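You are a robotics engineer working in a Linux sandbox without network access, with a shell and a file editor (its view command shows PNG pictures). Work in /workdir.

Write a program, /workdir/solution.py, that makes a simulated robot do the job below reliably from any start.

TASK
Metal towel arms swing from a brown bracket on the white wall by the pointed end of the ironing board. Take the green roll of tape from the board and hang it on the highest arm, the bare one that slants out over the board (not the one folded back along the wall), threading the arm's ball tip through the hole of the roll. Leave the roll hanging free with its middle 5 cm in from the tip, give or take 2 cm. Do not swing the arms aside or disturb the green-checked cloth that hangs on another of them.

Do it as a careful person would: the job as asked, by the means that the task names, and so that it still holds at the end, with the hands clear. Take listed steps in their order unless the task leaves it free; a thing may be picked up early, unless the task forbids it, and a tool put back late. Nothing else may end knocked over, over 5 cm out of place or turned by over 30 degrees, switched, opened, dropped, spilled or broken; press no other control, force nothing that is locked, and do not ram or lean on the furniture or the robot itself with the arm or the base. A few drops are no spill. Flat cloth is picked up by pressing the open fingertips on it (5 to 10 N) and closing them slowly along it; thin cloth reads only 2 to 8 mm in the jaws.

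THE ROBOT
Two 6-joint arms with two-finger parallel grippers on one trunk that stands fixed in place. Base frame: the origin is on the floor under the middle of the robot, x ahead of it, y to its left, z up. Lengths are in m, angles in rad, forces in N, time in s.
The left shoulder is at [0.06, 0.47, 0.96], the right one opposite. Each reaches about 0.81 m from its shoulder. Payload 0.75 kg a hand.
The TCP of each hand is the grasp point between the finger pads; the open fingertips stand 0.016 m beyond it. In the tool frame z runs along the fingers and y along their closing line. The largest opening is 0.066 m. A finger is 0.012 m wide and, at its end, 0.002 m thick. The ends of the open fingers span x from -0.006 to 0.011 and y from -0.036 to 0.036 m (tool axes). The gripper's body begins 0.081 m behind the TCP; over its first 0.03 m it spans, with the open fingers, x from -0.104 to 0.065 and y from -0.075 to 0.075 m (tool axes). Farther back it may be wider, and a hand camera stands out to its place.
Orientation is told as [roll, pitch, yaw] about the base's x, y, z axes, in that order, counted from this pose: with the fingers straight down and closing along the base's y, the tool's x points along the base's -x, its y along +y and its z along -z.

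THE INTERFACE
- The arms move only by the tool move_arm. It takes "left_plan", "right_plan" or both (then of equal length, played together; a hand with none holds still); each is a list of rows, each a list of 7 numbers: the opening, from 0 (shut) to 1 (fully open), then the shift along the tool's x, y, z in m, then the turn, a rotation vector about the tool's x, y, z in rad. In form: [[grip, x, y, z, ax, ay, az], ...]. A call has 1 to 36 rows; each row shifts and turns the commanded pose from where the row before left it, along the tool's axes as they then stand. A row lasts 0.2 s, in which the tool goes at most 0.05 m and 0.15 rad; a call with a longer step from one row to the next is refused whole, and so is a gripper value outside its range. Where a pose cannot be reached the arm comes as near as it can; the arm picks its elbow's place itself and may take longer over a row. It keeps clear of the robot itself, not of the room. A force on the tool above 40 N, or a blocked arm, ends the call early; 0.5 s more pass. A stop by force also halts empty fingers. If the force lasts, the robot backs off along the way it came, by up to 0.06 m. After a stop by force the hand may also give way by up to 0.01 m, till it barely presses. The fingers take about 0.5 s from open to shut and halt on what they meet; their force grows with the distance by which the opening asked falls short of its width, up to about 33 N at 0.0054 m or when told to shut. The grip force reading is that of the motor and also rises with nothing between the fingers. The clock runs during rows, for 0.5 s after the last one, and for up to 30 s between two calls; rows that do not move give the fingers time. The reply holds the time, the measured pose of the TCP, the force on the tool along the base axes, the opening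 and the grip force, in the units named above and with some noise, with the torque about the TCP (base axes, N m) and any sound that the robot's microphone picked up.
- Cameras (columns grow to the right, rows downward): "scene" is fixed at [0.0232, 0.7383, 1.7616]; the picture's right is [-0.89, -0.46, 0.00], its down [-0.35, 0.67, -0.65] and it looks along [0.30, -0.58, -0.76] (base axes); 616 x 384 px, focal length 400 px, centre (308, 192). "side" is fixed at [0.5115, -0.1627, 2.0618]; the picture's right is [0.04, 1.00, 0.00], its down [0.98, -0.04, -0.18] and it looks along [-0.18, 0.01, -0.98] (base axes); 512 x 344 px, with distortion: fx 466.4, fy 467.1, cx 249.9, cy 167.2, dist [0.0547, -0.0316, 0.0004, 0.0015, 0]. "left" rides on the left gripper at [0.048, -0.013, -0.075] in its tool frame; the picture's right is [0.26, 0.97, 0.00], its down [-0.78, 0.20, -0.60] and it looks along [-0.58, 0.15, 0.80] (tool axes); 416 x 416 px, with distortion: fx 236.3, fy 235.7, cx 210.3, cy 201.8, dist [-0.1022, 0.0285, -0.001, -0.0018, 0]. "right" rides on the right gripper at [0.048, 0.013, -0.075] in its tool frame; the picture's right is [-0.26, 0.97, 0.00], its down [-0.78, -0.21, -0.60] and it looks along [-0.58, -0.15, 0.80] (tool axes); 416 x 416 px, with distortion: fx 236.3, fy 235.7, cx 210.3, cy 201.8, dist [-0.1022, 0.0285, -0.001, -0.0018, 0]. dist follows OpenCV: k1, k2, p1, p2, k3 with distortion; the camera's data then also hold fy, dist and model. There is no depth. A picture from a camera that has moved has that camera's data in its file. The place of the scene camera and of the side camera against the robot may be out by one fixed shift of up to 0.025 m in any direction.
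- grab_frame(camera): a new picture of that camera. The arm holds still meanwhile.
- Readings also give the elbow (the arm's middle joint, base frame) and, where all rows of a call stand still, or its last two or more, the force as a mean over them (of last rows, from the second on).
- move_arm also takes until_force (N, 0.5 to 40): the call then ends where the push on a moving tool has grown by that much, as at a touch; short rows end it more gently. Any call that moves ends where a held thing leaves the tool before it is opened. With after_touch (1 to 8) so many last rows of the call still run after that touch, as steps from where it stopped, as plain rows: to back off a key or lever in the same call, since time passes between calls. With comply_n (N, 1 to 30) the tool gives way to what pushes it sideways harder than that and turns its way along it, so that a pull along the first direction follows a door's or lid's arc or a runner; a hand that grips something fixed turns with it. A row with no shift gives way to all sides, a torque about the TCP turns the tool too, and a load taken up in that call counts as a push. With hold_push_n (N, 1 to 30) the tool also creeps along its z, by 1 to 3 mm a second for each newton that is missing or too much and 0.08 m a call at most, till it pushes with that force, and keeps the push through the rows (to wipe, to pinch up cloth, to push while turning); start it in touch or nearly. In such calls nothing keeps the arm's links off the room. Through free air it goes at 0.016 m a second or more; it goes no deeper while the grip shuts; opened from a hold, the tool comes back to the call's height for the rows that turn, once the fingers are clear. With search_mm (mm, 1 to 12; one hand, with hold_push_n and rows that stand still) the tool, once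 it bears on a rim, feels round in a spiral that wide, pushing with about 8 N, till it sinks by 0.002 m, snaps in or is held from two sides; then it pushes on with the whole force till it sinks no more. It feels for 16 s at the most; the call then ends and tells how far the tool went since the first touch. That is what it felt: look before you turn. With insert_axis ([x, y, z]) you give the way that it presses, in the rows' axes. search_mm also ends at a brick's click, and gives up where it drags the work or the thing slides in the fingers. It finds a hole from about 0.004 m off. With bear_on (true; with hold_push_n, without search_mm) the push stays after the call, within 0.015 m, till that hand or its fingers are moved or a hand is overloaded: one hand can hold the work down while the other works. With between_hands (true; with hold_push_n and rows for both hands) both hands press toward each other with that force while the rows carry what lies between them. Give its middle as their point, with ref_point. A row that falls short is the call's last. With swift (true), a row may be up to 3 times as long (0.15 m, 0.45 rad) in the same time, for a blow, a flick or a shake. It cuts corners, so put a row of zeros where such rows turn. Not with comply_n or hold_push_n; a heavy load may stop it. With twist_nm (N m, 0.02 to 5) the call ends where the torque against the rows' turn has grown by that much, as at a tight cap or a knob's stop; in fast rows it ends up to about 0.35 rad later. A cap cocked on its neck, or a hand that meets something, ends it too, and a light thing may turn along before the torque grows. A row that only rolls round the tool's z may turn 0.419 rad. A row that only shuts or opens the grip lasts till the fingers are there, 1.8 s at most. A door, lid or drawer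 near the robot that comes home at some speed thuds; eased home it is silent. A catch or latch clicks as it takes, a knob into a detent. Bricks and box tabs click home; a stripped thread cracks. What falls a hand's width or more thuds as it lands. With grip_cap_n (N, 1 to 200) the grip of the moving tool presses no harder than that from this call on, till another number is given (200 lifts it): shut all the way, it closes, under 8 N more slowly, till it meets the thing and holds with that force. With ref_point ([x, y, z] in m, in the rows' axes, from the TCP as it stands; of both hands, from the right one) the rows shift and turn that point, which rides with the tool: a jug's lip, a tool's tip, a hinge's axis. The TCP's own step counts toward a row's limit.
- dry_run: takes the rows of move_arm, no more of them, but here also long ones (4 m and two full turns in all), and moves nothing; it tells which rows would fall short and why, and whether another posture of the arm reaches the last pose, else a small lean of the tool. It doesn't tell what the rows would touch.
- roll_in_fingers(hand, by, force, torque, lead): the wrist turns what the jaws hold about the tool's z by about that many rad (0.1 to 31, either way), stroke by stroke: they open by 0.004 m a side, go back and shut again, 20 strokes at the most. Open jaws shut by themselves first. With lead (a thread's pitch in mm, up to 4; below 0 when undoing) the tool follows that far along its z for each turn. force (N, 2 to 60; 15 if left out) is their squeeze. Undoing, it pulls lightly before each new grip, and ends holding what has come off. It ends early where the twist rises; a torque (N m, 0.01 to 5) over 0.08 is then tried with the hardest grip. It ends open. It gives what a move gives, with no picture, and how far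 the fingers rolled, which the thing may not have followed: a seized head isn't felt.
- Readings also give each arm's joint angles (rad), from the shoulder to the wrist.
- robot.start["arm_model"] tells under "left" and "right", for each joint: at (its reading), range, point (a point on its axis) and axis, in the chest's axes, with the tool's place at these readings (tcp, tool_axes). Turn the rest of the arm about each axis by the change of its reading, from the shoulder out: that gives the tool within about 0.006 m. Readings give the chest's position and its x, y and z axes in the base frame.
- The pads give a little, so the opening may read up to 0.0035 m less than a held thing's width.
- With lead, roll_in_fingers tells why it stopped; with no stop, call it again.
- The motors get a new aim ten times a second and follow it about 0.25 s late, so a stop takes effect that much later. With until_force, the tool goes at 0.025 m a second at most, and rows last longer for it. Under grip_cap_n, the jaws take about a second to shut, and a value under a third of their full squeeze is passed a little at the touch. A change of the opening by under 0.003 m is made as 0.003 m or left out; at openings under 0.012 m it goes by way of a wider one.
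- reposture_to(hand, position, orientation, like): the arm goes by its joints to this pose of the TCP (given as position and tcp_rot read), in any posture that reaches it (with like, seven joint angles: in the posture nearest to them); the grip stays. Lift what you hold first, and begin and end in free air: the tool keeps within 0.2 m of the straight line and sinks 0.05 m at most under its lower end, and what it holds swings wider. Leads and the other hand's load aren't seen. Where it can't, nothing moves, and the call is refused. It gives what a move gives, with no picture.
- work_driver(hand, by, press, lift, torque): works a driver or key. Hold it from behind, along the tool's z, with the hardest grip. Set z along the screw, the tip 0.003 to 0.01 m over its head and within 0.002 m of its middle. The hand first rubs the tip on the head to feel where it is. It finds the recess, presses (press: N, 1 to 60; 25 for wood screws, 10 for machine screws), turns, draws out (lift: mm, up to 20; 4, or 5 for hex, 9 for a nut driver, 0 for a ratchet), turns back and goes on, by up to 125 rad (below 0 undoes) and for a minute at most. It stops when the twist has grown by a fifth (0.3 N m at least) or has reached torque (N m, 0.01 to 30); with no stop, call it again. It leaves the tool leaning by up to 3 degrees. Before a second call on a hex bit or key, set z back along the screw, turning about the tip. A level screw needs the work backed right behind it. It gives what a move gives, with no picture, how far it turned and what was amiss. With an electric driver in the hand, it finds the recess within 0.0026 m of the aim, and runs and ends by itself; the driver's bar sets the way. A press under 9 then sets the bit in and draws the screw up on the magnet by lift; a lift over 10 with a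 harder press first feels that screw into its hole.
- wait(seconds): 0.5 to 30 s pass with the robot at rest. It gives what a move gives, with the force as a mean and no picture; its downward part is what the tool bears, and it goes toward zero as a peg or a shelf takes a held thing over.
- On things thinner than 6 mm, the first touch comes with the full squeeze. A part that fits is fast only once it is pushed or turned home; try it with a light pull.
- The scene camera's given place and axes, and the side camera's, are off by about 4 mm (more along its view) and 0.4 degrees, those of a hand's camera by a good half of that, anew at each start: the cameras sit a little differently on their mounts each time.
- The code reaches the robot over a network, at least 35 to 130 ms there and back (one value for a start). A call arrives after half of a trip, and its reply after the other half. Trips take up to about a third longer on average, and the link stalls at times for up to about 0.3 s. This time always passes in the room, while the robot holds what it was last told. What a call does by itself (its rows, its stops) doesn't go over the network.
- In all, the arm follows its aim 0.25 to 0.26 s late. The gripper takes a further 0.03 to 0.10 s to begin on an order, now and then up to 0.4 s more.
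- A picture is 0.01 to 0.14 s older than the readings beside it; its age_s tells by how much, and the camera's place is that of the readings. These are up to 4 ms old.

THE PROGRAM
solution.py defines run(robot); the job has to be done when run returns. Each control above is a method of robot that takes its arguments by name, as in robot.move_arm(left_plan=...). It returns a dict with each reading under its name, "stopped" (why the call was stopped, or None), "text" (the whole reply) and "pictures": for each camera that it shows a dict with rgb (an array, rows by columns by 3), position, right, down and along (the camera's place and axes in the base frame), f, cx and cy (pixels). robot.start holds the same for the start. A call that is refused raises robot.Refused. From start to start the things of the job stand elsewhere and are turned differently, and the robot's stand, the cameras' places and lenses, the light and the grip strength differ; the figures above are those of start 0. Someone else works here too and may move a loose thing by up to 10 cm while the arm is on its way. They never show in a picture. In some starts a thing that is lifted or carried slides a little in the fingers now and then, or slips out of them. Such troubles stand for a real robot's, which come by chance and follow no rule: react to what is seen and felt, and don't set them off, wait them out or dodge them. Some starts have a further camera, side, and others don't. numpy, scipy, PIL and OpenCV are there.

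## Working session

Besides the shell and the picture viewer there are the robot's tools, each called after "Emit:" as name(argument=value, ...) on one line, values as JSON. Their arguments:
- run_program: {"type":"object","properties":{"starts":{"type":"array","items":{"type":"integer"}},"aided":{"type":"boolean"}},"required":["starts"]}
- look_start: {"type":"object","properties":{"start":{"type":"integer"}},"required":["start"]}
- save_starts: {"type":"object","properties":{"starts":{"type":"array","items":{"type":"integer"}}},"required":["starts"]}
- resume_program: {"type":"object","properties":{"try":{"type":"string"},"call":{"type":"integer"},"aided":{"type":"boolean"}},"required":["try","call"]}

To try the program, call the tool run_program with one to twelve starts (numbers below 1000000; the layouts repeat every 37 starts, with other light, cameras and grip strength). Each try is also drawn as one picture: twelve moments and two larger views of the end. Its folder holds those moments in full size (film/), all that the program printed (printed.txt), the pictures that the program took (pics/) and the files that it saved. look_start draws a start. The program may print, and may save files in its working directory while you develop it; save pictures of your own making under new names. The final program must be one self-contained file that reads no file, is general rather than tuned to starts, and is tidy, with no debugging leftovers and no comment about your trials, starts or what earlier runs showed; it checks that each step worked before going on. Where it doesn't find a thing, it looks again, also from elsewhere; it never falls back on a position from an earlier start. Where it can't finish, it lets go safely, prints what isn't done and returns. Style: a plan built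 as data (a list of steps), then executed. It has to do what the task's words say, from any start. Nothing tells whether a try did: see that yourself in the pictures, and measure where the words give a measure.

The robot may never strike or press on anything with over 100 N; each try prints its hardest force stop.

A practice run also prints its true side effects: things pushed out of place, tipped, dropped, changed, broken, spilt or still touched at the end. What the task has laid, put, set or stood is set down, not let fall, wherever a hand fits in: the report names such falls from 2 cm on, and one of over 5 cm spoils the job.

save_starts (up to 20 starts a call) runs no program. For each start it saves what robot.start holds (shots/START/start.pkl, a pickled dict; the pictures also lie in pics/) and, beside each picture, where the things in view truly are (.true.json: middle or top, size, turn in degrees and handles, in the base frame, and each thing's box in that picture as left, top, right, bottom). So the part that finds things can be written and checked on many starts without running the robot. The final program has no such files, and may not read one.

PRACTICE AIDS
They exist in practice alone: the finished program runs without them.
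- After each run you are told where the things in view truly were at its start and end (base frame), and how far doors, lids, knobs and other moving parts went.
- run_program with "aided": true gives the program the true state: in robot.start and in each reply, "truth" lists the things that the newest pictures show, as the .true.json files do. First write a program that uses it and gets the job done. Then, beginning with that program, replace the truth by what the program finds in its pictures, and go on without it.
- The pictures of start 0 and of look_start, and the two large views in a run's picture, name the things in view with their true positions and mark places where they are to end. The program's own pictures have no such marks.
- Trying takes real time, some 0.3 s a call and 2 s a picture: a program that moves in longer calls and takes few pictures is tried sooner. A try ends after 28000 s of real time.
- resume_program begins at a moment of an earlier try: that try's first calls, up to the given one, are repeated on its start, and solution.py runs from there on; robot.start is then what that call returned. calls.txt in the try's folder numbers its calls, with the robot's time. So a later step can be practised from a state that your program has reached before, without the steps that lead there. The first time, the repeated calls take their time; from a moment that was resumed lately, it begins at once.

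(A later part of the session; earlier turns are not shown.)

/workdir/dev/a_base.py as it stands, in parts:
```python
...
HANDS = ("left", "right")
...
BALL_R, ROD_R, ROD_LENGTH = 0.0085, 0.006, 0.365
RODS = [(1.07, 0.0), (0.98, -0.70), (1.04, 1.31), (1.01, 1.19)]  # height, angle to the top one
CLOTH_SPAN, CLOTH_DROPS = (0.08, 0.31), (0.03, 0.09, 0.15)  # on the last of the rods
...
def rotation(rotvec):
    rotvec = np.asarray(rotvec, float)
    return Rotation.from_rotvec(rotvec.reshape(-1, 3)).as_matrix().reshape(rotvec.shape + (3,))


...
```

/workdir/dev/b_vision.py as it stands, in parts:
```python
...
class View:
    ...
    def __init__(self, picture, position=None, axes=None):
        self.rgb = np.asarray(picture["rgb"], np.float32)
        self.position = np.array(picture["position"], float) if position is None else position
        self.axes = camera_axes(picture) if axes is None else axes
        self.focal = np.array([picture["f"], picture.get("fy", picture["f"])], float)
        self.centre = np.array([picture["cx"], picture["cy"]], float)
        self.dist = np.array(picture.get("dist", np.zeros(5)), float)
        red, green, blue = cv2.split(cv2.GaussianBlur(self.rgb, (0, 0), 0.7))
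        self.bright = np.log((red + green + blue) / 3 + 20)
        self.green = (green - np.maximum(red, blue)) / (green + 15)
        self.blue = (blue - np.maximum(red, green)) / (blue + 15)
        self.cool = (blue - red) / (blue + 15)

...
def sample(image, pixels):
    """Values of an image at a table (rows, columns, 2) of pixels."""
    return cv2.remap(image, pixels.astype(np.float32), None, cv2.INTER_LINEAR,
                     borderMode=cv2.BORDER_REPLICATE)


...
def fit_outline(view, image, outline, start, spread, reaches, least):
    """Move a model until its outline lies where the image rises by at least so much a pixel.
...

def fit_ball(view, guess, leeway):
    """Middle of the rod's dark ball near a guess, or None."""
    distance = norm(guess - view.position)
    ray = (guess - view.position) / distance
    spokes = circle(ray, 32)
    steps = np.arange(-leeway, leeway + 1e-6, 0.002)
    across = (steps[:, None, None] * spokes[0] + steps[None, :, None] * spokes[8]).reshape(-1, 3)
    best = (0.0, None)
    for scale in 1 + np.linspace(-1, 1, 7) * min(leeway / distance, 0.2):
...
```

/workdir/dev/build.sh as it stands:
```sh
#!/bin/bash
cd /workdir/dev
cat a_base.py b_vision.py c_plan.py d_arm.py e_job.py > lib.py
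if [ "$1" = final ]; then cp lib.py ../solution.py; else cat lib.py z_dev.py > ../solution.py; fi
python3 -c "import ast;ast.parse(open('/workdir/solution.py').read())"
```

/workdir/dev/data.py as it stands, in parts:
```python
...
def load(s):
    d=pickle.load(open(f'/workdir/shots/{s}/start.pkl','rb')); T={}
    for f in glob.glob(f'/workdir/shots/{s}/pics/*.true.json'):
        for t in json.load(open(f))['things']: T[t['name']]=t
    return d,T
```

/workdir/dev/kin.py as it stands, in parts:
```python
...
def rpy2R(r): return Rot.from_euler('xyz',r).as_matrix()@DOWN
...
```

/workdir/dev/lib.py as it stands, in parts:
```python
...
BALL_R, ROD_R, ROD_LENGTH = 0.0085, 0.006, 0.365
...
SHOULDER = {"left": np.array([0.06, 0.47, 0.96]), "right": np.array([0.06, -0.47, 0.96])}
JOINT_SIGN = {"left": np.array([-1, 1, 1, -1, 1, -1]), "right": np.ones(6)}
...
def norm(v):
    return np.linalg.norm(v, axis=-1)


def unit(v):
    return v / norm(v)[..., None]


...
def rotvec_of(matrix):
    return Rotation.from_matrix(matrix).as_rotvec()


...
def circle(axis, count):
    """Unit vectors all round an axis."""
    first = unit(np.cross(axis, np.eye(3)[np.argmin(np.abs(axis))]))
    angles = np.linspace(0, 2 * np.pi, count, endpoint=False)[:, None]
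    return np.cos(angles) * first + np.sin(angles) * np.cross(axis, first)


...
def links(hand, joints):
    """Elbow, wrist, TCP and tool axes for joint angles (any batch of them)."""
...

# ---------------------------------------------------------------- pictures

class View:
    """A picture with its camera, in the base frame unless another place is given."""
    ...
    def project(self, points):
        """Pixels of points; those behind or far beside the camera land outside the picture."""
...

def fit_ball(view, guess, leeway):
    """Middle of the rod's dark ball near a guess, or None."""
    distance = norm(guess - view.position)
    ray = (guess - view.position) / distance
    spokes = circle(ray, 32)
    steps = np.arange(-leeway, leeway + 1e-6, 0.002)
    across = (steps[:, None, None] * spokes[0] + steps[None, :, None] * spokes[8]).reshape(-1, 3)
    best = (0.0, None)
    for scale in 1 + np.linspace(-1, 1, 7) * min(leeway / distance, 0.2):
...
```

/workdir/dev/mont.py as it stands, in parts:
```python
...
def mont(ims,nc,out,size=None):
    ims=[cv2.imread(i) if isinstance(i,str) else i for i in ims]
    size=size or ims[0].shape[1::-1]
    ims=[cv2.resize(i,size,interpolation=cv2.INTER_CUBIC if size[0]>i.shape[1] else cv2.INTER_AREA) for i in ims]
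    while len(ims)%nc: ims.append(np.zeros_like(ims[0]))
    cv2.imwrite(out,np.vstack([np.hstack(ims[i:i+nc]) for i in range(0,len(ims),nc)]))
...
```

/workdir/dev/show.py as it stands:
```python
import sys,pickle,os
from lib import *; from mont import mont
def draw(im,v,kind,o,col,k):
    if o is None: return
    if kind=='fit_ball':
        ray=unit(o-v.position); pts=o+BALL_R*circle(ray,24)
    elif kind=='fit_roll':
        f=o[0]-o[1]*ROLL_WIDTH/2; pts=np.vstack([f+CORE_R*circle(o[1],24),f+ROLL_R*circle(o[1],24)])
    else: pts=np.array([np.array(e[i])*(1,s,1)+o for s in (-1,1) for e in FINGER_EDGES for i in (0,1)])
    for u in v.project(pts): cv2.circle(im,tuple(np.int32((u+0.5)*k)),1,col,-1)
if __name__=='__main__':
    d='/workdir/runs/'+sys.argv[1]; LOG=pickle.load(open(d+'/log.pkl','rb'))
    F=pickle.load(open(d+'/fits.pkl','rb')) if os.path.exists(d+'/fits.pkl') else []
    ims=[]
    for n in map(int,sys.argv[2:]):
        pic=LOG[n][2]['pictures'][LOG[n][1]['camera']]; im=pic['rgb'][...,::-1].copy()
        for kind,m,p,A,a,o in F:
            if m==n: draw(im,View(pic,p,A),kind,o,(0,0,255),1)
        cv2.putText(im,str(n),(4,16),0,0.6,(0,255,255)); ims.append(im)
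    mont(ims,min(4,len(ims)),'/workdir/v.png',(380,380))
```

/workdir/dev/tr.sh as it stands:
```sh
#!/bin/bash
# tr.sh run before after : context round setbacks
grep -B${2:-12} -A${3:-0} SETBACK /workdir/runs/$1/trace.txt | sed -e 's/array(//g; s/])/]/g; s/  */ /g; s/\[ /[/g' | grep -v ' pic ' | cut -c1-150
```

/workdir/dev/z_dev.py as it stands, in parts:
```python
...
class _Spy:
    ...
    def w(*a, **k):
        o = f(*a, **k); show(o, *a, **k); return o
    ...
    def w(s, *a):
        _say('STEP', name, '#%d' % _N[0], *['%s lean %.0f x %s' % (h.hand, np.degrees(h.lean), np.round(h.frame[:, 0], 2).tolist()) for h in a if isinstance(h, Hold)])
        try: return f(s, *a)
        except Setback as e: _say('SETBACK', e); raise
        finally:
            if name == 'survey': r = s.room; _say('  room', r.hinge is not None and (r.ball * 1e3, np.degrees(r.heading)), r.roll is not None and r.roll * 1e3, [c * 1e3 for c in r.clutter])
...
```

```bash
cd /workdir; dev/tr.sh 006_start3 12 0 | cut -c1-130; dev/tr.sh 006_start21 6 0;  grep -B8 SETBACK runs/006_start27/trace.txt | grep -E 'pic|ball'; grep STEP runs/006_start27/trace.txt | head -5; cd dev; python3 show.py 006_start0 67 69 71 73 75 77 112 117
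```

```text
 ball None
 #21 t40 l n4 err [0.1 -1. -1. ] q [3 1 -1 10 -8 -8] way [-1 -1 1 -1 1 1] F24
 ball ([-98. , -25.1, 134.6], 'd', [-2. , -6.5, 33.8])
 fix [422.2 -237.3 1081.8] w [-0. -0. -0.]
 #23 t43 l n5 err [0.5 0.1 -1.1] q [1 2 1 5 4 -1] way [1 1 -1 1 -1 -1] F23
 ball ([-52.9, -9.5, 101.7], 'd', [-2.3, 3.5, 14.2])
 fix [426.3 -254.6 1082.1] w [-1.3 2.4 -0.8]
 #25 t46 l n4 err [0.2 0.2 1.7] q [1 -1 -1 3 0 -7] way [1 1 -1 -1 -1 1] F31
 ball None
SETBACK there is no ball where the rack was seen
--
 fix [428.7 197.8 888.3] w [-0.3 1.3 0.3]
 #44 t77 l n4 err [-1. -0.5 0.1] q [-6 -2 5 10 -3 -7] way [1 1 1 1 -1 -1] F7
 roll ([24.4, 1.1, 10.2], 'd', [0.2, 0.5, 0.2], 'tilt', [0.3, -0.2, 0.1])
 fix [429.1 197.4 888.4] w [-0.5 1.5 0.2]
 #46 t79 l n2 err [0.3 1. -0.2] q [3 0 -1 -2 2 4] way [1 1 -1 -1 1 1] F17
 #47 t81 l n1 err [0.3 -0.7 -0.5] q [0 4 -6 -2 4 0] way [-1 1 -1 1 -1 -1] F17
 roll ([-0.2, -0.5, 0.3], 'd', [-0.4, 0.4, 0.2], 'tilt', [0.3, 0.2, 0.1])
 fix [428.9 196.9 888. ] w [-0.7 1.4 0.6]
 grip 0 0.0612 18.3
 #50 move_arm STOP stopped in row 9 (left hand): the held thing left the tool; the commanded pose is now the measured one []
SETBACK move_arm was stopped: stopped in row 9 (left hand): the held thing left the tool; the commanded pose is now the measured o
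--
 #88 t151 r n2 err [-0.6 0.3 -2.2] q [2 2 6 0 -3 1] way [-1 1 -1 -1 -1 -1] F14
 ball None
 #90 t154 r n4 err [-1.8 0. -2.2] q [3 -2 6 7 -4 2] way [1 1 -1 1 1 1] F16
STEP pick #90 right lean 30 x [0.0, 1.0, 0.0]
 #91 t159 r n4 err [0.3 -0.2 0.4] q [1 -3 4 -6 -4 7] way [-1 1 -1 1 -1 1] F28
 roll ([-49.8, 3.1, 96.7], 'd', [0.7, 0.2, -2.1], 'tilt', [-0.2, 1.5, -0.1])
 fix [338.6 81.6 890.4] w [0.1 -1. 0.1]
 #93 t162 r n5 err [-0.8 -1.3 -2.8] q [-1 2 5 3 3 -1] way [-1 -1 1 1 -1 -1] F26
 roll None
SETBACK the roll has moved
 roll ([-64.9, -4. , 86.7], 'd', [1.1, 0.4, -0.7], 'tilt', [1.8, 3.1, 1.1])
 fix [370.5 92.3 889.9] w [-1.3 -2.2 -0.7]
 #19 t34 r n6 err [0.8 -0.3 -3.2] q [-1 8 -6 -4 6 7] way [-1 -1 1 1 -1 -1] F26
 roll None
SETBACK the roll has moved
   #33 pic left
    ball None
   #35 pic left
    ball None
SETBACK the ball does not show through the hole
   #79 pic left
    ball None
   #81 pic left
    ball None
SETBACK the ball does not show through the hole
STEP survey #0
STEP make_way #4
STEP sight_tip #6 left lean 22 x [0.22, 0.27, -0.94]
STEP pick #16 left lean 22 x [-0.79, -0.61, 0.0]
STEP offer #29 left lean 22 x [0.22, 0.27, -0.94]
```

View /workdir/v.png

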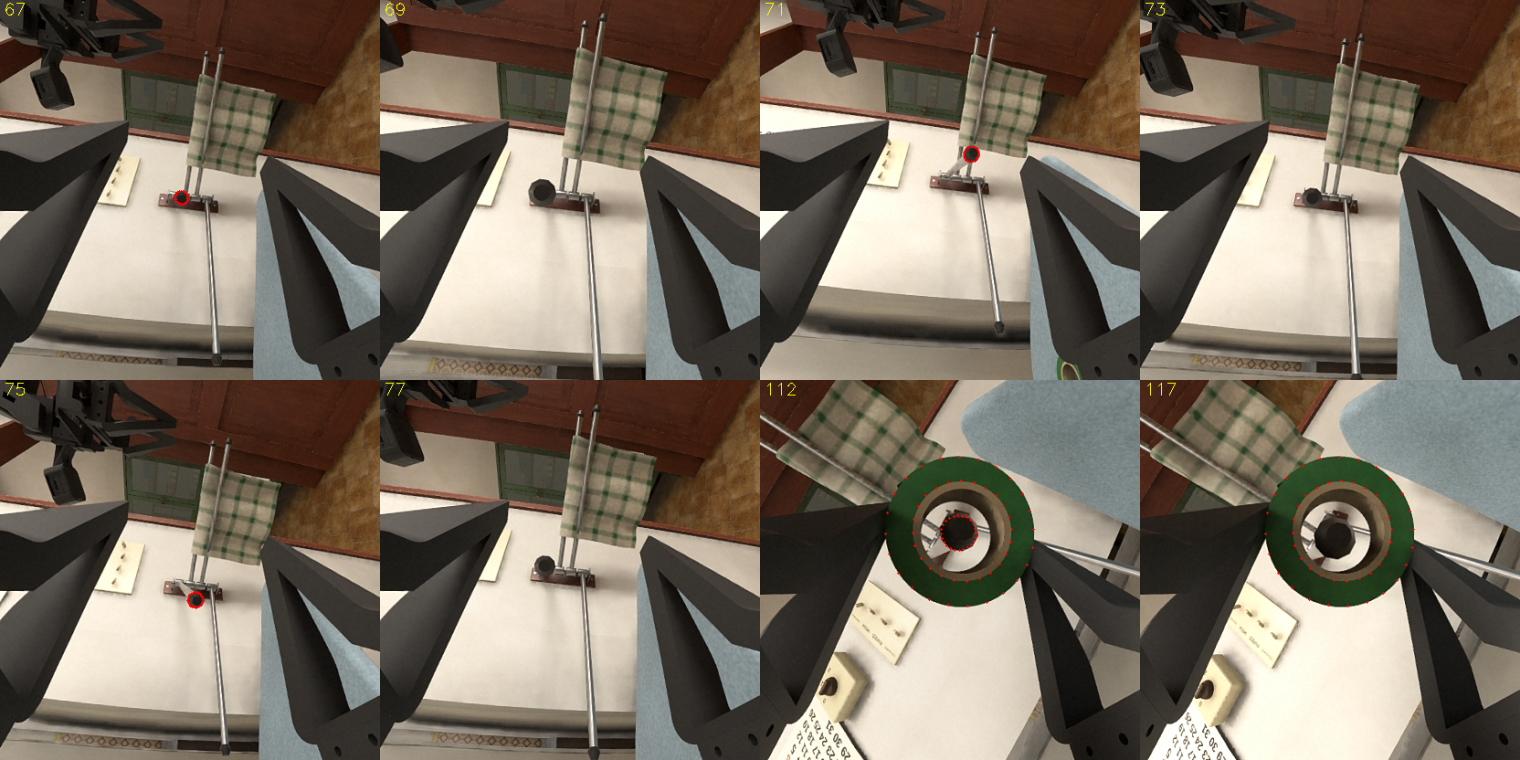

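```bash
cd /workdir/dev; cat > zoom.py <<'E'
import sys,pickle
from lib import *; from mont import mont; from show import draw
import lib
ims=[]
for spec in sys.argv[1:]:
    r,ns=spec.split(':'); d='/workdir/runs/'+r; LOG=pickle.load(open(d+'/log.pkl','rb')); F=pickle.load(open(d+'/fits.pkl','rb'))
    for n in map(int,ns.split(',')):
        pic=LOG[n][2]['pictures'][LOG[n][1]['camera']]
        for kind,m,p,A,a,o in F:
            if m==n and kind=='fit_ball':
                v=View(pic,p,A); o=fit_ball(v,*a); uv=v.project(a[0] if o is None else o); rr=max(236*0.022/norm(a[0]-p),26); k=120/rr
                M=np.array([[k,0,120-uv[0]*k],[0,k,120-uv[1]*k]])
                im=cv2.warpAffine(pic['rgb'],M,(240,240),flags=cv2.INTER_CUBIC)[...,::-1]
                im=np.uint8(255*(im/255)**0.7).copy()
                for q,col in ((o,(0,0,255)),):
                    if q is not None:
                        for u in v.project(q+BALL_R*circle(unit(q-p),20)): cv2.circle(im,tuple(np.int32(np.round(M@np.r_[u,1]))),1,col,-1)
                cv2.putText(im,'%s %d'%(r[9:],n),(4,16),0,0.5,(0,160,0),2); ims.append(im)
mont(ims,6,'/workdir/v.png')
E
python3 zoom.py 006_start0:67,69,73,77,112,117 006_start27:33,35,79,81 006_start3:22,24,26,89 006_start0:38,41,43 006_start7:33
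```

```text
(no output)
```

View /workdir/v.png

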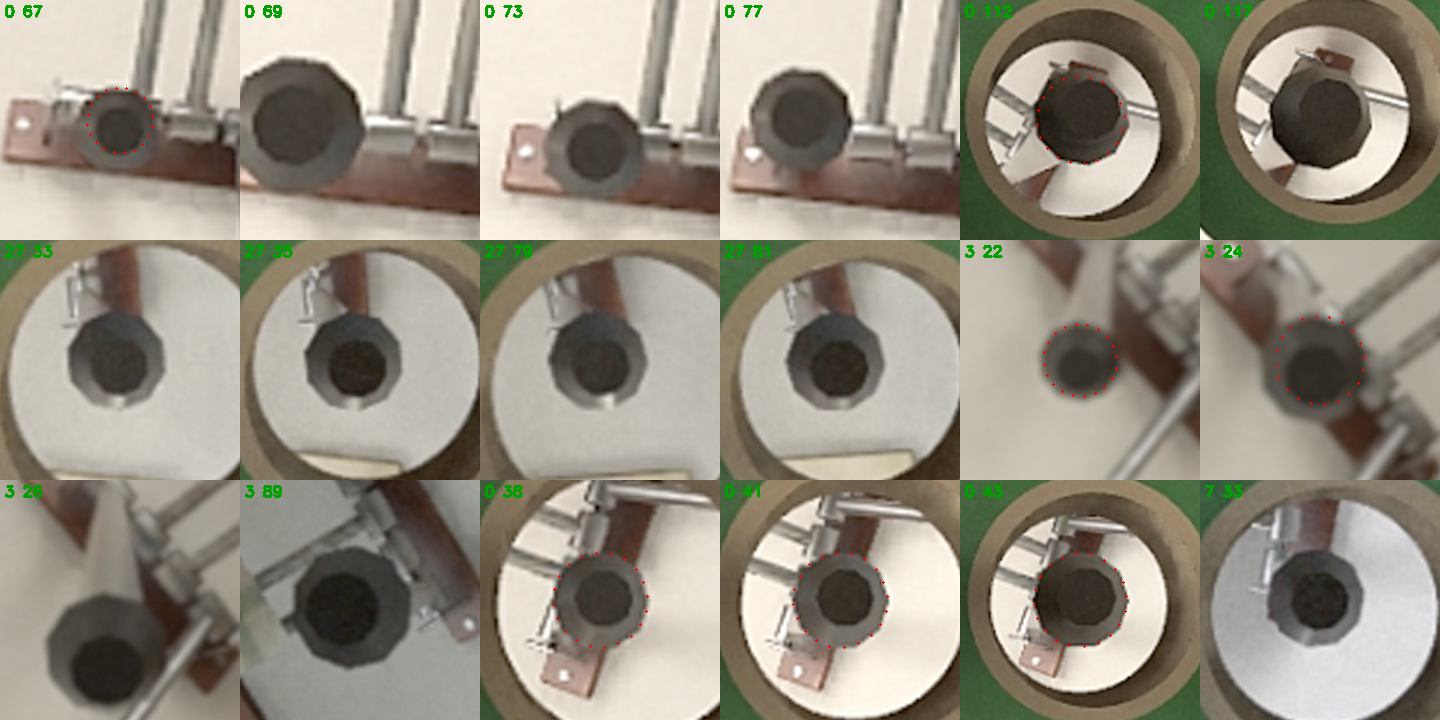

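```bash
cd /workdir/dev; python3 - <<'E'
s=open('b_vision.py').read()
a=s.index("def fit_ball")
s=s[:a]+'''def fit_ball(view, guess, inward, leeway):
    """Middle of the rod's ball near a guess, or None. It shows as a grey disc with a dark flat end."""
    distance = norm(guess - view.position)
    ray = (guess - view.position) / distance
    spokes, flat_spokes = circle(ray, 30), circle(inward, 15)
    steps = np.arange(-leeway, leeway + 1e-6, 0.0007 + leeway / 80)
    across = (steps[:, None, None] * spokes[0] + steps[None, :, None] * np.cross(ray, spokes[0])).reshape(-1, 1, 3)
    shade = np.sqrt(view.red)

    def rise(middles, radii, gap):
        inner, outer = (sample(shade, view.project(middles + share * radii)) for share in (1 - gap, 1 + gap))
        rises = np.clip(outer - inner, -1.5, 2.5)
        return rises.mean(1) + np.percentile(rises, 25, axis=1)

    best = (1.5, None)
    for scale in 1 + np.linspace(-1, 1, 9) * min(leeway / distance, 0.2):
        middles = view.position + scale * (distance * ray + across)
        flats = middles - FLAT_AHEAD * inward
        scores = rise(middles, BALL_R * spokes, 0.16) + rise(flats, FLAT_R * flat_spokes, 0.35)
        scores -= np.clip(sample(shade, view.project(flats))[:, 0] - 7, 0, None)
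        if scores.max() > best[0]:
            best = (scores.max(), middles[scores.argmax(), 0])
    if best[1] is None:
        return None

    def outline(middle):
        sight = unit(middle - view.position)
        out = unit(spokes - np.outer(spokes @ sight, sight))
        return (np.vstack([middle + BALL_R * out, middle - FLAT_AHEAD * inward + FLAT_R * flat_spokes]),
                np.vstack([np.cross(sight, out), np.cross(inward, flat_spokes)]), np.vstack([out, flat_spokes]))

    size = view.focal[0] * BALL_R / norm(best[1] - view.position)
    middle, found = fit_outline(view, view.red, outline, best[1], np.full(3, 0.02), (0.8 + 0.08 * size,) * 2, 3)
    return middle if found.mean() > 0.55 and norm(middle - guess) < 1.3 * leeway else None

'''
s=s.replace("        self.bright = ","        self.red = red\n        self.bright = ")
open('b_vision.py','w').write(s)
s=open('a_base.py').read()
s=s.replace("RODS = [","FLAT_R, FLAT_AHEAD = 0.0047, 0.007  # the ball's flat end\nRODS = [")
open('a_base.py','w').write(s)
E
./build.sh
cat > replay_ball.py <<'E'
import sys,pickle,re,glob
from lib import *; import lib,kin
np.set_printoptions(precision=1,suppress=True,linewidth=200)
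def cases(r):
    d='/workdir/runs/'+r; LOG=pickle.load(open(d+'/log.pkl','rb')); F=pickle.load(open(d+'/fits.pkl','rb'))
    leans=[(int(a),np.radians(float(b))) for a,b in re.findall(r'STEP \w+ #(\d+) \w+ lean (\d+)',open(d+'/trace.txt').read())]
    for kind,n,p,A,a,o in F:
        if kind!='fit_ball': continue
        cam=LOG[n][1]['camera']; pic=LOG[n][2]['pictures'][cam]; b=[l for m,l in leans if m<n][-1]
        last=[x[2] for x in LOG[:n] if 'left_position' in x[2]][-1]
        yield n,View(pic,p,A),a[0],np.array([-np.sin(b),0,np.cos(b)]),a[-1],o,np.array(last[cam+'_position']),kin.rpy2R(last[cam+'_tcp_rot']),cam
if __name__=='__main__':
  for r in sys.argv[1:]:
    out=[]; B=[]
    for n,v,g,inw,lee,o,p,R,cam in cases(r):
        b=fit_ball(v,g,inw,lee)
        if b is None: b2=fit_ball(v,g,inw,0.05); out.append('%d:%s'%(n,'none' if b2 is None else 'far%.0f'%(1e3*norm(b2-g)))); b=b2
        if b is not None: B.append((n,p,R,b,v.position,cam))
    for cam in HANDS:
      S=[x for x in B if x[5]==cam]
      if len(S)<3: continue
      f=lambda x:np.r_[np.concatenate([p+R@rotation(x[3:])@b-x[:3] for n,p,R,b,c,_ in S]),x[3:]*0.02]
      x=least_squares(f,np.r_[S[0][1],0,0,0],loss='soft_l1',f_scale=0.002).x
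      print(r,cam,out,' '.join('%d:%.0f/%.0f'%(n,1e3*norm(b-c),1e3*(p+R@rotation(x[3:])@b-x[:3])@(R@unit(b-c))) for n,p,R,b,c,_ in S))
E
time python3 replay_ball.py $(cd ../runs; ls -d 006*)
```

```text
006_start0 left ['43:far1', '69:far37', '125:none', '142:far49', '144:far37'] 10:239/-6 12:197/1 14:156/0 16:129/-0 38:146/-1 41:125/-0 43:99/1 67:198/-24 69:181/51 71:233/6 73:181/-1 75:231/3 77:178/0 83:240/-1 85:191/-0 87:155/-0 89:127/-1 108:144/-2 110:124/-1 112:94/-2 117:87/-1 120:88/-1 140:221/-2 142:147/0 144:118/2 146:231/3 148:183/-1 150:153/-0 152:131/1 184:142/-1 188:123/1 190:96/2
006_start18 left [] 9:255/2 11:181/3 13:150/1 15:127/-1 34:149/-1 36:126/-2 38:99/-1
006_start21 right [] 9:248/-1 11:206/-0 13:159/-0 15:136/0 42:154/1 45:129/-1 47:103/1
006_start27 left [] 9:246/2 11:187/-0 13:155/0 15:130/-0 33:144/-0 35:124/0 50:230/2 52:189/-0 54:155/-0 56:131/-1 79:146/-1 81:123/-0 97:229/1 99:188/-0 101:156/-0 103:131/-1 119:150/-1 121:126/-0 123:99/0 126:99/0
006_start3 left ['14:far23', '20:far26', '26:far38', '85:far52', '87:far39', '89:far30'] 10:224/-11 12:189/1 14:134/-2 16:244/5 18:175/0 20:132/5 22:246/9 24:172/0 26:120/-1 32:222/-11 34:186/-0 36:149/-2 38:126/1
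006_start3 right ['14:far23', '20:far26', '26:far38', '85:far52', '87:far39', '89:far30'] 83:194/-22 85:146/0 87:120/-0 89:105/1 101:199/0 103:193/-1 105:209/5 107:186/0 109:153/-1 111:130/-1 130:148/-0 132:126/0 134:99/1
006_start7 left [] 7:245/4 9:179/-0 11:155/-0 13:128/-0 31:145/-1 33:124/-0 35:96/-1
real	0m22.273s
user	0m18.483s
sys	0m4.323s
```

```bash
cd /workdir/dev; cat > zoom.py <<'E'
import sys,pickle
from replay_ball import *; from mont import mont
ims=[]
for spec in sys.argv[1:]:
    r,ns=spec.split(':'); ns=list(map(int,ns.split(',')))
    for n,v,g,inw,lee,o,p,R,cam in cases(r):
        if n not in ns: continue
        o=fit_ball(v,g,inw,lee); uv=v.project(g if o is None else o); rr=max(236*0.022/norm(g-v.position),26); k=120/rr
        M=np.array([[k,0,120-uv[0]*k],[0,k,120-uv[1]*k]])
        im=np.uint8(255*(cv2.warpAffine(v.rgb,M,(240,240),flags=cv2.INTER_CUBIC).clip(0,255)[...,::-1]/255)**0.7).copy()
        if o is not None:
            for u in v.project(np.vstack([o+BALL_R*circle(unit(o-v.position),20),o-FLAT_AHEAD*inw+FLAT_R*circle(inw,12)])): cv2.circle(im,tuple(np.int32(np.round(M@np.r_[u,1]))),1,(0,0,255),-1)
        cv2.putText(im,'%s %d'%(r[9:],n),(4,16),0,0.5,(0,160,0),2); ims.append(im)
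mont(ims,6,'/workdir/v.png')
E
python3 zoom.py 006_start0:43,67,71,112,117,125 006_start3:10,22,24,32,83,105
```

```text
(no output)
```

View /workdir/v.png

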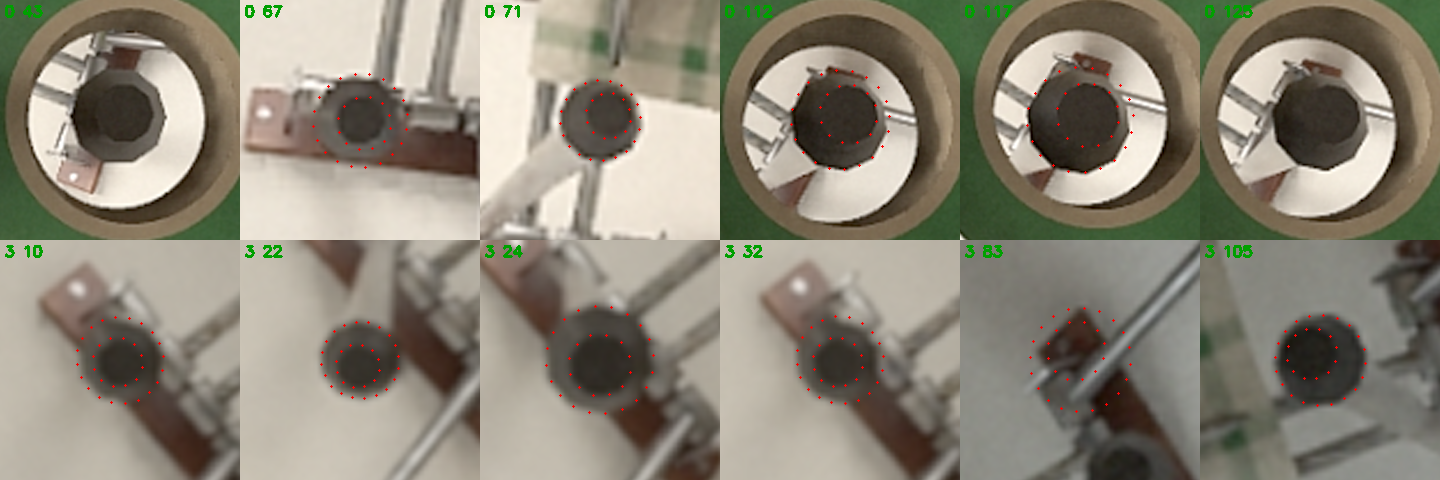

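```bash
cd /workdir/dev; cat > t_force.py <<'E'
from lib import *; import pickle,glob
np.set_printoptions(precision=2,suppress=True,linewidth=200)
def jac(h,q):
    _,_,p,R=links(h,q); _,_,P,RR=links(h,q+1e-5*np.eye(6))
    return np.c_[(P-p),rotvec_of(RR@R.T)].T/1e-5
rows=[]
for f in sorted(glob.glob('../runs/00[56]*/log.pkl')):
    T=[]
    for n,k,o in pickle.load(open(f,'rb')):
        if n!='move_arm': continue
        h='left' if 'left_plan' in k else 'right'
        q=np.delete(o[h+'_joint angles'],2)*JOINT_SIGN[h]; w=np.r_[o[h+'_wrist_force'],o[h+'_moment']]
        J=jac(h,q); tau=J.T@w; T.append(tau); rows.append((q,tau,norm(w[:3]),np.linalg.inv(J.T)[:3],norm((links(h,q)[1]-SHOULDER[h])[:2])))
    T=np.abs(T); print(f[8:-8],np.percentile(T,50,0),np.percentile(T,90,0))
r=np.array([x[4] for x in rows]); T=np.abs([x[1] for x in rows])
for lo in (0.2,0.3,0.4,0.5,0.55):
    m=(r>lo)&(r<lo+(0.1 if lo<0.5 else 0.05)); print(lo,m.sum(),np.percentile(T[m],75,0))
pickle.dump(rows,open('force_rows.pkl','wb'))
for q,tau,F,M,r in sorted(rows,key=lambda x:-x[2])[:40:4]: print(q,tau,'%.0f'%F,norm(M.T))
E
python3 t_force.py
```

```text
005_start1 [0.59 2.1  2.55 0.48 1.41 0.06] [1.32 3.62 4.47 0.79 2.26 0.1 ]
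006_start0 [0.96 2.34 3.7  0.3  1.87 0.05] [1.8  4.91 6.46 0.53 4.74 0.09]
006_start18 [1.18 1.96 2.78 0.25 1.98 0.06] [2.93 3.34 4.59 0.46 3.39 0.1 ]
006_start21 [1.57 1.15 3.59 0.47 3.49 0.03] [4.5  4.05 6.03 1.21 4.62 0.06]
006_start27 [0.9  1.98 3.2  0.59 1.88 0.04] [1.87 4.12 5.6  0.88 3.23 0.09]
006_start3 [0.7  1.75 3.19 0.4  2.51 0.04] [2.92 4.71 5.68 1.06 3.73 0.07]
006_start7 [1.41 1.47 3.21 0.73 2.33 0.05] [2.06 3.96 5.55 0.92 3.17 0.12]
0.2 7 [0.38 0.2  4.54 0.31 2.46 0.05]
0.3 65 [2.26 2.66 3.66 0.9  2.57 0.09]
0.4 187 [1.46 2.86 4.38 0.61 2.85 0.07]
0.5 91 [1.59 3.61 5.77 0.44 4.18 0.06]
0.55 41 [1.66 3.94 6.3  0.29 4.68 0.07]
[-0.89  0.84  0.63 -0.38  0.48  1.37] [ 4.12  1.93 -2.86  0.29 -3.33 -0.06] 38 [ 1.78  7.79 15.37  6.57  7.4   7.32]
[-1.11  0.64  0.84  0.23  0.72 -0.75] [-1.27 -0.64 -5.91 -0.   -4.72 -0.04] 35 [ 1.9   5.45 10.45  2.67  5.43  3.37]
[-1.12  0.61  0.88  0.25  0.72 -0.77] [-1.81  0.44 -5.37 -0.02 -4.65  0.01] 34 [1.92 5.16 9.82 2.69 5.12 3.43]
[-0.73  0.82  0.9   0.21  0.93  2.73] [-1.05 -1.55 -6.72  0.06 -5.33 -0.01] 33 [1.79 5.07 9.63 1.29 5.08 2.53]
[-1.11  0.64  0.83  0.23  0.73 -0.74] [ 1.5   2.64  6.63 -0.11  4.75 -0.04] 32 [ 1.9   5.55 10.66  2.67  5.53  3.36]
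[-0.71  0.79  0.6   0.16  1.25  2.81] [ 0.88  3.4   6.46 -0.02  5.89 -0.01] 31 [ 1.82  8.39 16.62  1.01  8.45  2.37]
[-0.83  0.8   0.73 -0.56  0.46  1.56] [-2.18  0.32  3.87 -0.    3.01 -0.08] 30 [ 1.8   6.46 12.58  7.75  5.66  8.61]
[-0.71  0.82  0.92  0.18  0.91  2.72] [ 0.65  3.27  7.27 -0.18  5.01  0.01] 29 [1.8  4.92 9.3  1.26 4.95 2.48]
[-0.73  0.83  0.91  0.21  0.9   2.72] [ 0.55  1.18  5.86 -0.2   4.68  0.01] 29 [1.79 5.   9.47 1.37 5.01 2.59]
[-0.79  0.71  0.89  0.26  1.11  2.54] [ 1.    3.15  7.24 -0.27  5.78  0.01] 28 [1.85 5.14 9.76 1.06 5.09 2.49]
```

```bash
cd /workdir/dev; cat > t_force.py <<'E'
from lib import *; import pickle,glob
np.set_printoptions(precision=2,suppress=True,linewidth=200)
rows=[]
for f in sorted(glob.glob('../runs/00[56]*/log.pkl')):
    T=[]
    for n,k,o in pickle.load(open(f,'rb')):
        if n!='move_arm': continue
        h='left' if 'left_plan' in k else 'right'
        q=np.delete(o[h+'_joint angles'],2)*JOINT_SIGN[h]; F=np.array(o[h+'_wrist_force'])
        J=(links(h,q+1e-5*np.eye(6))[1]-links(h,q)[1])[:3]/1e-5
        T.append(J@F); rows.append((q,J@F,norm(F),np.linalg.inv(J),norm((links(h,q)[1]-SHOULDER[h])[:2])))
    T=np.abs(T); print(f[8:-8],np.percentile(T,25,0),np.percentile(T,50,0),np.percentile(T,90,0))
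r=np.array([x[4] for x in rows]); T=np.abs([x[1] for x in rows]); E=np.array([x[0][2] for x in rows]); F=np.array([x[2] for x in rows])
for lo in (0.2,0.3,0.4,0.5,0.55):
    m=(r>lo)&(r<lo+(0.1 if lo<0.5 else 0.05)); print(lo,m.sum(),np.percentile(T[m],50,0),np.percentile(T[m],90,0))
for lo in np.arange(0.3,2,0.15):
    m=(E>lo)&(E<lo+0.15)
    if m.any(): print('elbow %.2f n%d  F p50 %.0f max %.0f'%(lo,m.sum(),np.median(F[m]),F[m].max()),np.percentile(T[m],90,0), 'sh %.2f'%np.median([x[0][1] for x,k in zip(rows,m) if k]))
for q,tau,F,M,r in sorted(rows,key=lambda x:-x[2])[:40:4]: print(q,tau,'%.0f'%F,norm(M.T))
E
python3 t_force.py; grep -m3 -A12 'STEP offer' ../runs/006_start18/trace.txt | grep err | cut -c1-140
```

```text
005_start1 [0.23 1.77 1.39] [0.53 1.99 1.69] [0.85 3.54 2.44]
006_start0 [0.16 2.06 1.45] [0.3  2.53 1.9 ] [0.71 4.26 2.62]
006_start18 [0.35 2.29 0.85] [0.62 2.72 1.22] [1.3  4.78 2.15]
006_start21 [0.08 2.04 1.27] [0.41 2.76 1.74] [0.85 4.   2.38]
006_start27 [0.26 2.07 1.94] [0.46 2.38 2.23] [0.91 4.21 3.05]
006_start3 [0.26 1.8  1.67] [0.47 2.46 2.06] [0.81 3.95 2.84]
006_start7 [0.35 1.97 1.73] [0.53 2.21 2.05] [0.79 3.6  2.37]
0.2 7 [0.35 2.36 2.04] [0.47 2.8  2.29]
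0.3 65 [0.58 3.18 1.83] [0.85 3.74 2.31]
0.4 187 [0.37 2.3  2.17] [0.84 4.06 2.86]
0.5 91 [0.41 2.45 1.9 ] [0.81 4.29 2.4 ]
0.55 41 [0.46 2.66 1.43] [1.22 4.81 2.86]
elbow 0.45 n11  F p50 32 max 37 [1.51 4.94 0.96] sh 0.87
elbow 0.60 n5  F p50 33 max 38 [1.63 3.84 1.52] sh 0.78
elbow 0.75 n23  F p50 26 max 35 [0.61 4.85 2.87] sh 0.64
elbow 0.90 n45  F p50 24 max 31 [0.88 4.28 2.71] sh 0.80
elbow 1.05 n45  F p50 21 max 28 [0.96 4.03 2.46] sh 0.60
elbow 1.20 n44  F p50 21 max 28 [0.67 4.25 2.69] sh 0.51
elbow 1.35 n45  F p50 17 max 24 [0.74 3.93 2.85] sh 0.42
elbow 1.50 n73  F p50 17 max 24 [0.85 3.97 2.89] sh 0.36
elbow 1.65 n74  F p50 16 max 22 [0.82 3.68 2.64] sh 0.21
elbow 1.80 n22  F p50 17 max 19 [0.92 3.74 2.3 ] sh 0.10
elbow 1.95 n4  F p50 16 max 18 [0.57 3.1  2.4 ] sh 0.08
[-0.89  0.84  0.63 -0.38  0.48  1.37] [ 2.23  4.78 -0.02] 38 [ 1.78  7.79 15.37]
[-1.11  0.64  0.84  0.23  0.72 -0.75] [-0.27  3.97 -1.3 ] 35 [ 1.9   5.45 10.45]
[-1.12  0.61  0.88  0.25  0.72 -0.77] [-0.62  4.93 -0.88] 34 [1.92 5.16 9.82]
[-0.73  0.82  0.9   0.21  0.93  2.73] [-0.02  3.68 -1.49] 33 [1.79 5.07 9.63]
[-1.11  0.64  0.83  0.23  0.73 -0.74] [ 0.51 -2.01  1.99] 32 [ 1.9   5.55 10.66]
[-0.71  0.79  0.6   0.16  1.25  2.81] [-0.07 -2.41  0.65] 31 [ 1.82  8.39 16.62]
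[-0.83  0.8   0.73 -0.56  0.46  1.56] [-0.72 -2.32  1.23] 30 [ 1.8   6.46 12.58]
[-0.71  0.82  0.92  0.18  0.91  2.72] [-0.1  -1.69  2.3 ] 29 [1.8  4.92 9.3 ]
[-0.73  0.83  0.91  0.21  0.9   2.72] [-0.28 -3.44  1.25] 29 [1.79 5.   9.47]
[-0.79  0.71  0.89  0.26  1.11  2.54] [-0.34 -2.47  1.61] 28 [1.85 5.14 9.76]
   #31 t55 l n4 err [ 1.3 -0.2 -4.2] q [  0   8  -7  36   2 -32] way [-1  1 -1 -1 -1 -1] F15
   #33 t57 l n2 err [-0.1  0.2 -3.1] q [ -2   2   2  26  -3 -17] way [-1  1 -1  1  1 -1] F20
   #35 t59 l n2 err [-1.   1.1 -1.3] q [ 1 -3  6  4  6  7] way [-1  1 -1  1  1 -1] F21
```

```bash
cd /workdir/dev; python3 - <<'E'
import pickle,numpy as np
L=pickle.load(open('../runs/006_start0/log.pkl','rb'))
for n in (46,48,49,50):
    c,k,o=L[n]; print(n,c,o['t'],o['left_position'],o['left_joint angles'],o['left_wrist_force'],o['left_moment'],len(k.get('left_plan',[])))
print(np.round(L[48][1]['left_plan'],4))
L=pickle.load(open('../runs/006_start3/log.pkl','rb'))
for n in (49,50,51,52):
    c,k,o=L[n]; print(n,c,o['t'],o['left_position'],o['left_gripper_width'],o['left_grip_force'],len(k.get('left_plan',[])),[l for l in o['text'].split('\n') if not l.startswith(('left','right','chest','t:'))])
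E
grep -A5 'pic scene' ../runs/006_start3/trace.txt | grep room | cut -c1-150;  grep -A5 'pic scene' ../runs/006_start21/trace.txt | grep room | cut -c1-150; python3 show.py 006_start21 18 20 26 28
```

```text
46 move_arm 75.5 [0.414, -0.1571, 1.0776] [1.134, 0.836, 0.0, 0.522, -0.394, 0.815, 0.672] [-15.2, 32.2, -9.3] [-0.28, -0.28, -0.13] 5
48 move_arm 77.1 [0.4141, -0.1571, 1.0668] [1.134, 0.817, 0.0, 0.597, -0.415, 0.763, 0.703] [-5.1, 10.6, -4.6] [-0.27, -0.25, -0.15] 4
49 reposture_to 78.0 [0.4149, -0.1571, 1.0674] [1.134, 0.817, 0.0, 0.597, -0.424, 0.763, 0.7] [3.1, -7.5, 0.9] [-0.13, 0.09, -0.03] 0
50 move_arm 82.4 [0.3315, -0.0828, 1.0737] [1.22, 0.34, 0.0, 1.398, -0.742, 0.506, 1.08] [6.9, -20.8, 2.1] [0.25, 0.15, 0.32] 19
[[ 0.     -0.0179 -0.0039 -0.0172  0.0188 -0.0204 -0.009 ]
 [ 0.      0.0037  0.0012  0.0023 -0.0008 -0.0028  0.0007]
 [ 0.      0.0039  0.0012  0.0021 -0.0001 -0.0024  0.001 ]
 [ 0.      0.      0.      0.      0.      0.      0.    ]]
49 move_arm 82.4 [0.4221, 0.1941, 0.8979] 0.0612 18.3 4 []
50 move_arm 85.5 [0.4202, 0.1949, 0.9407] 0.0194 0.1 10 ['stopped in row 9 (left hand): the held thing left the tool; the commanded pose is now the measured one']
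51 reposture_to 86.3 [0.4202, 0.195, 0.9407] 0.0 25.4 0 []
52 move_arm 88.1 [0.4205, 0.1949, 0.9411] 0.0657 0.0 4 []
  room (array([ 400.4, -213.4, 1070. ]), np.float64(140.0)) [432.8 187.2 888.5] [array([354.7, 311.9])]
  room (array([ 404.4, -231. , 1081.4]), np.float64(140.0)) [424.1 198.7 888.5] [array([348.8, 326.4])]
  room (array([ 404.4, -231. , 1081.4]), np.float64(140.0)) [335.   79.3 888.5] [array([346.5, 319. ])]
  room (array([ 408.7, -254.7, 1062.7]), np.float64(140.0)) [380.1 140.6 888.5] [array([350.9, 321.8])]
  room (array([ 491.4, -141.7, 1065.1]), np.float64(141.0)) [324.5  18.3 888.5] [array([364.7, 228.3])]Traceback (most recent call last):
  File "/workdir/dev/show.py", line 16, in <module>
    pic=LOG[n][2]['pictures'][LOG[n][1]['camera']]; im=pic['rgb'][...,::-1].copy()
                              ~~~~~~~~~^^^^^^^^^^
KeyError: 'camera'
```

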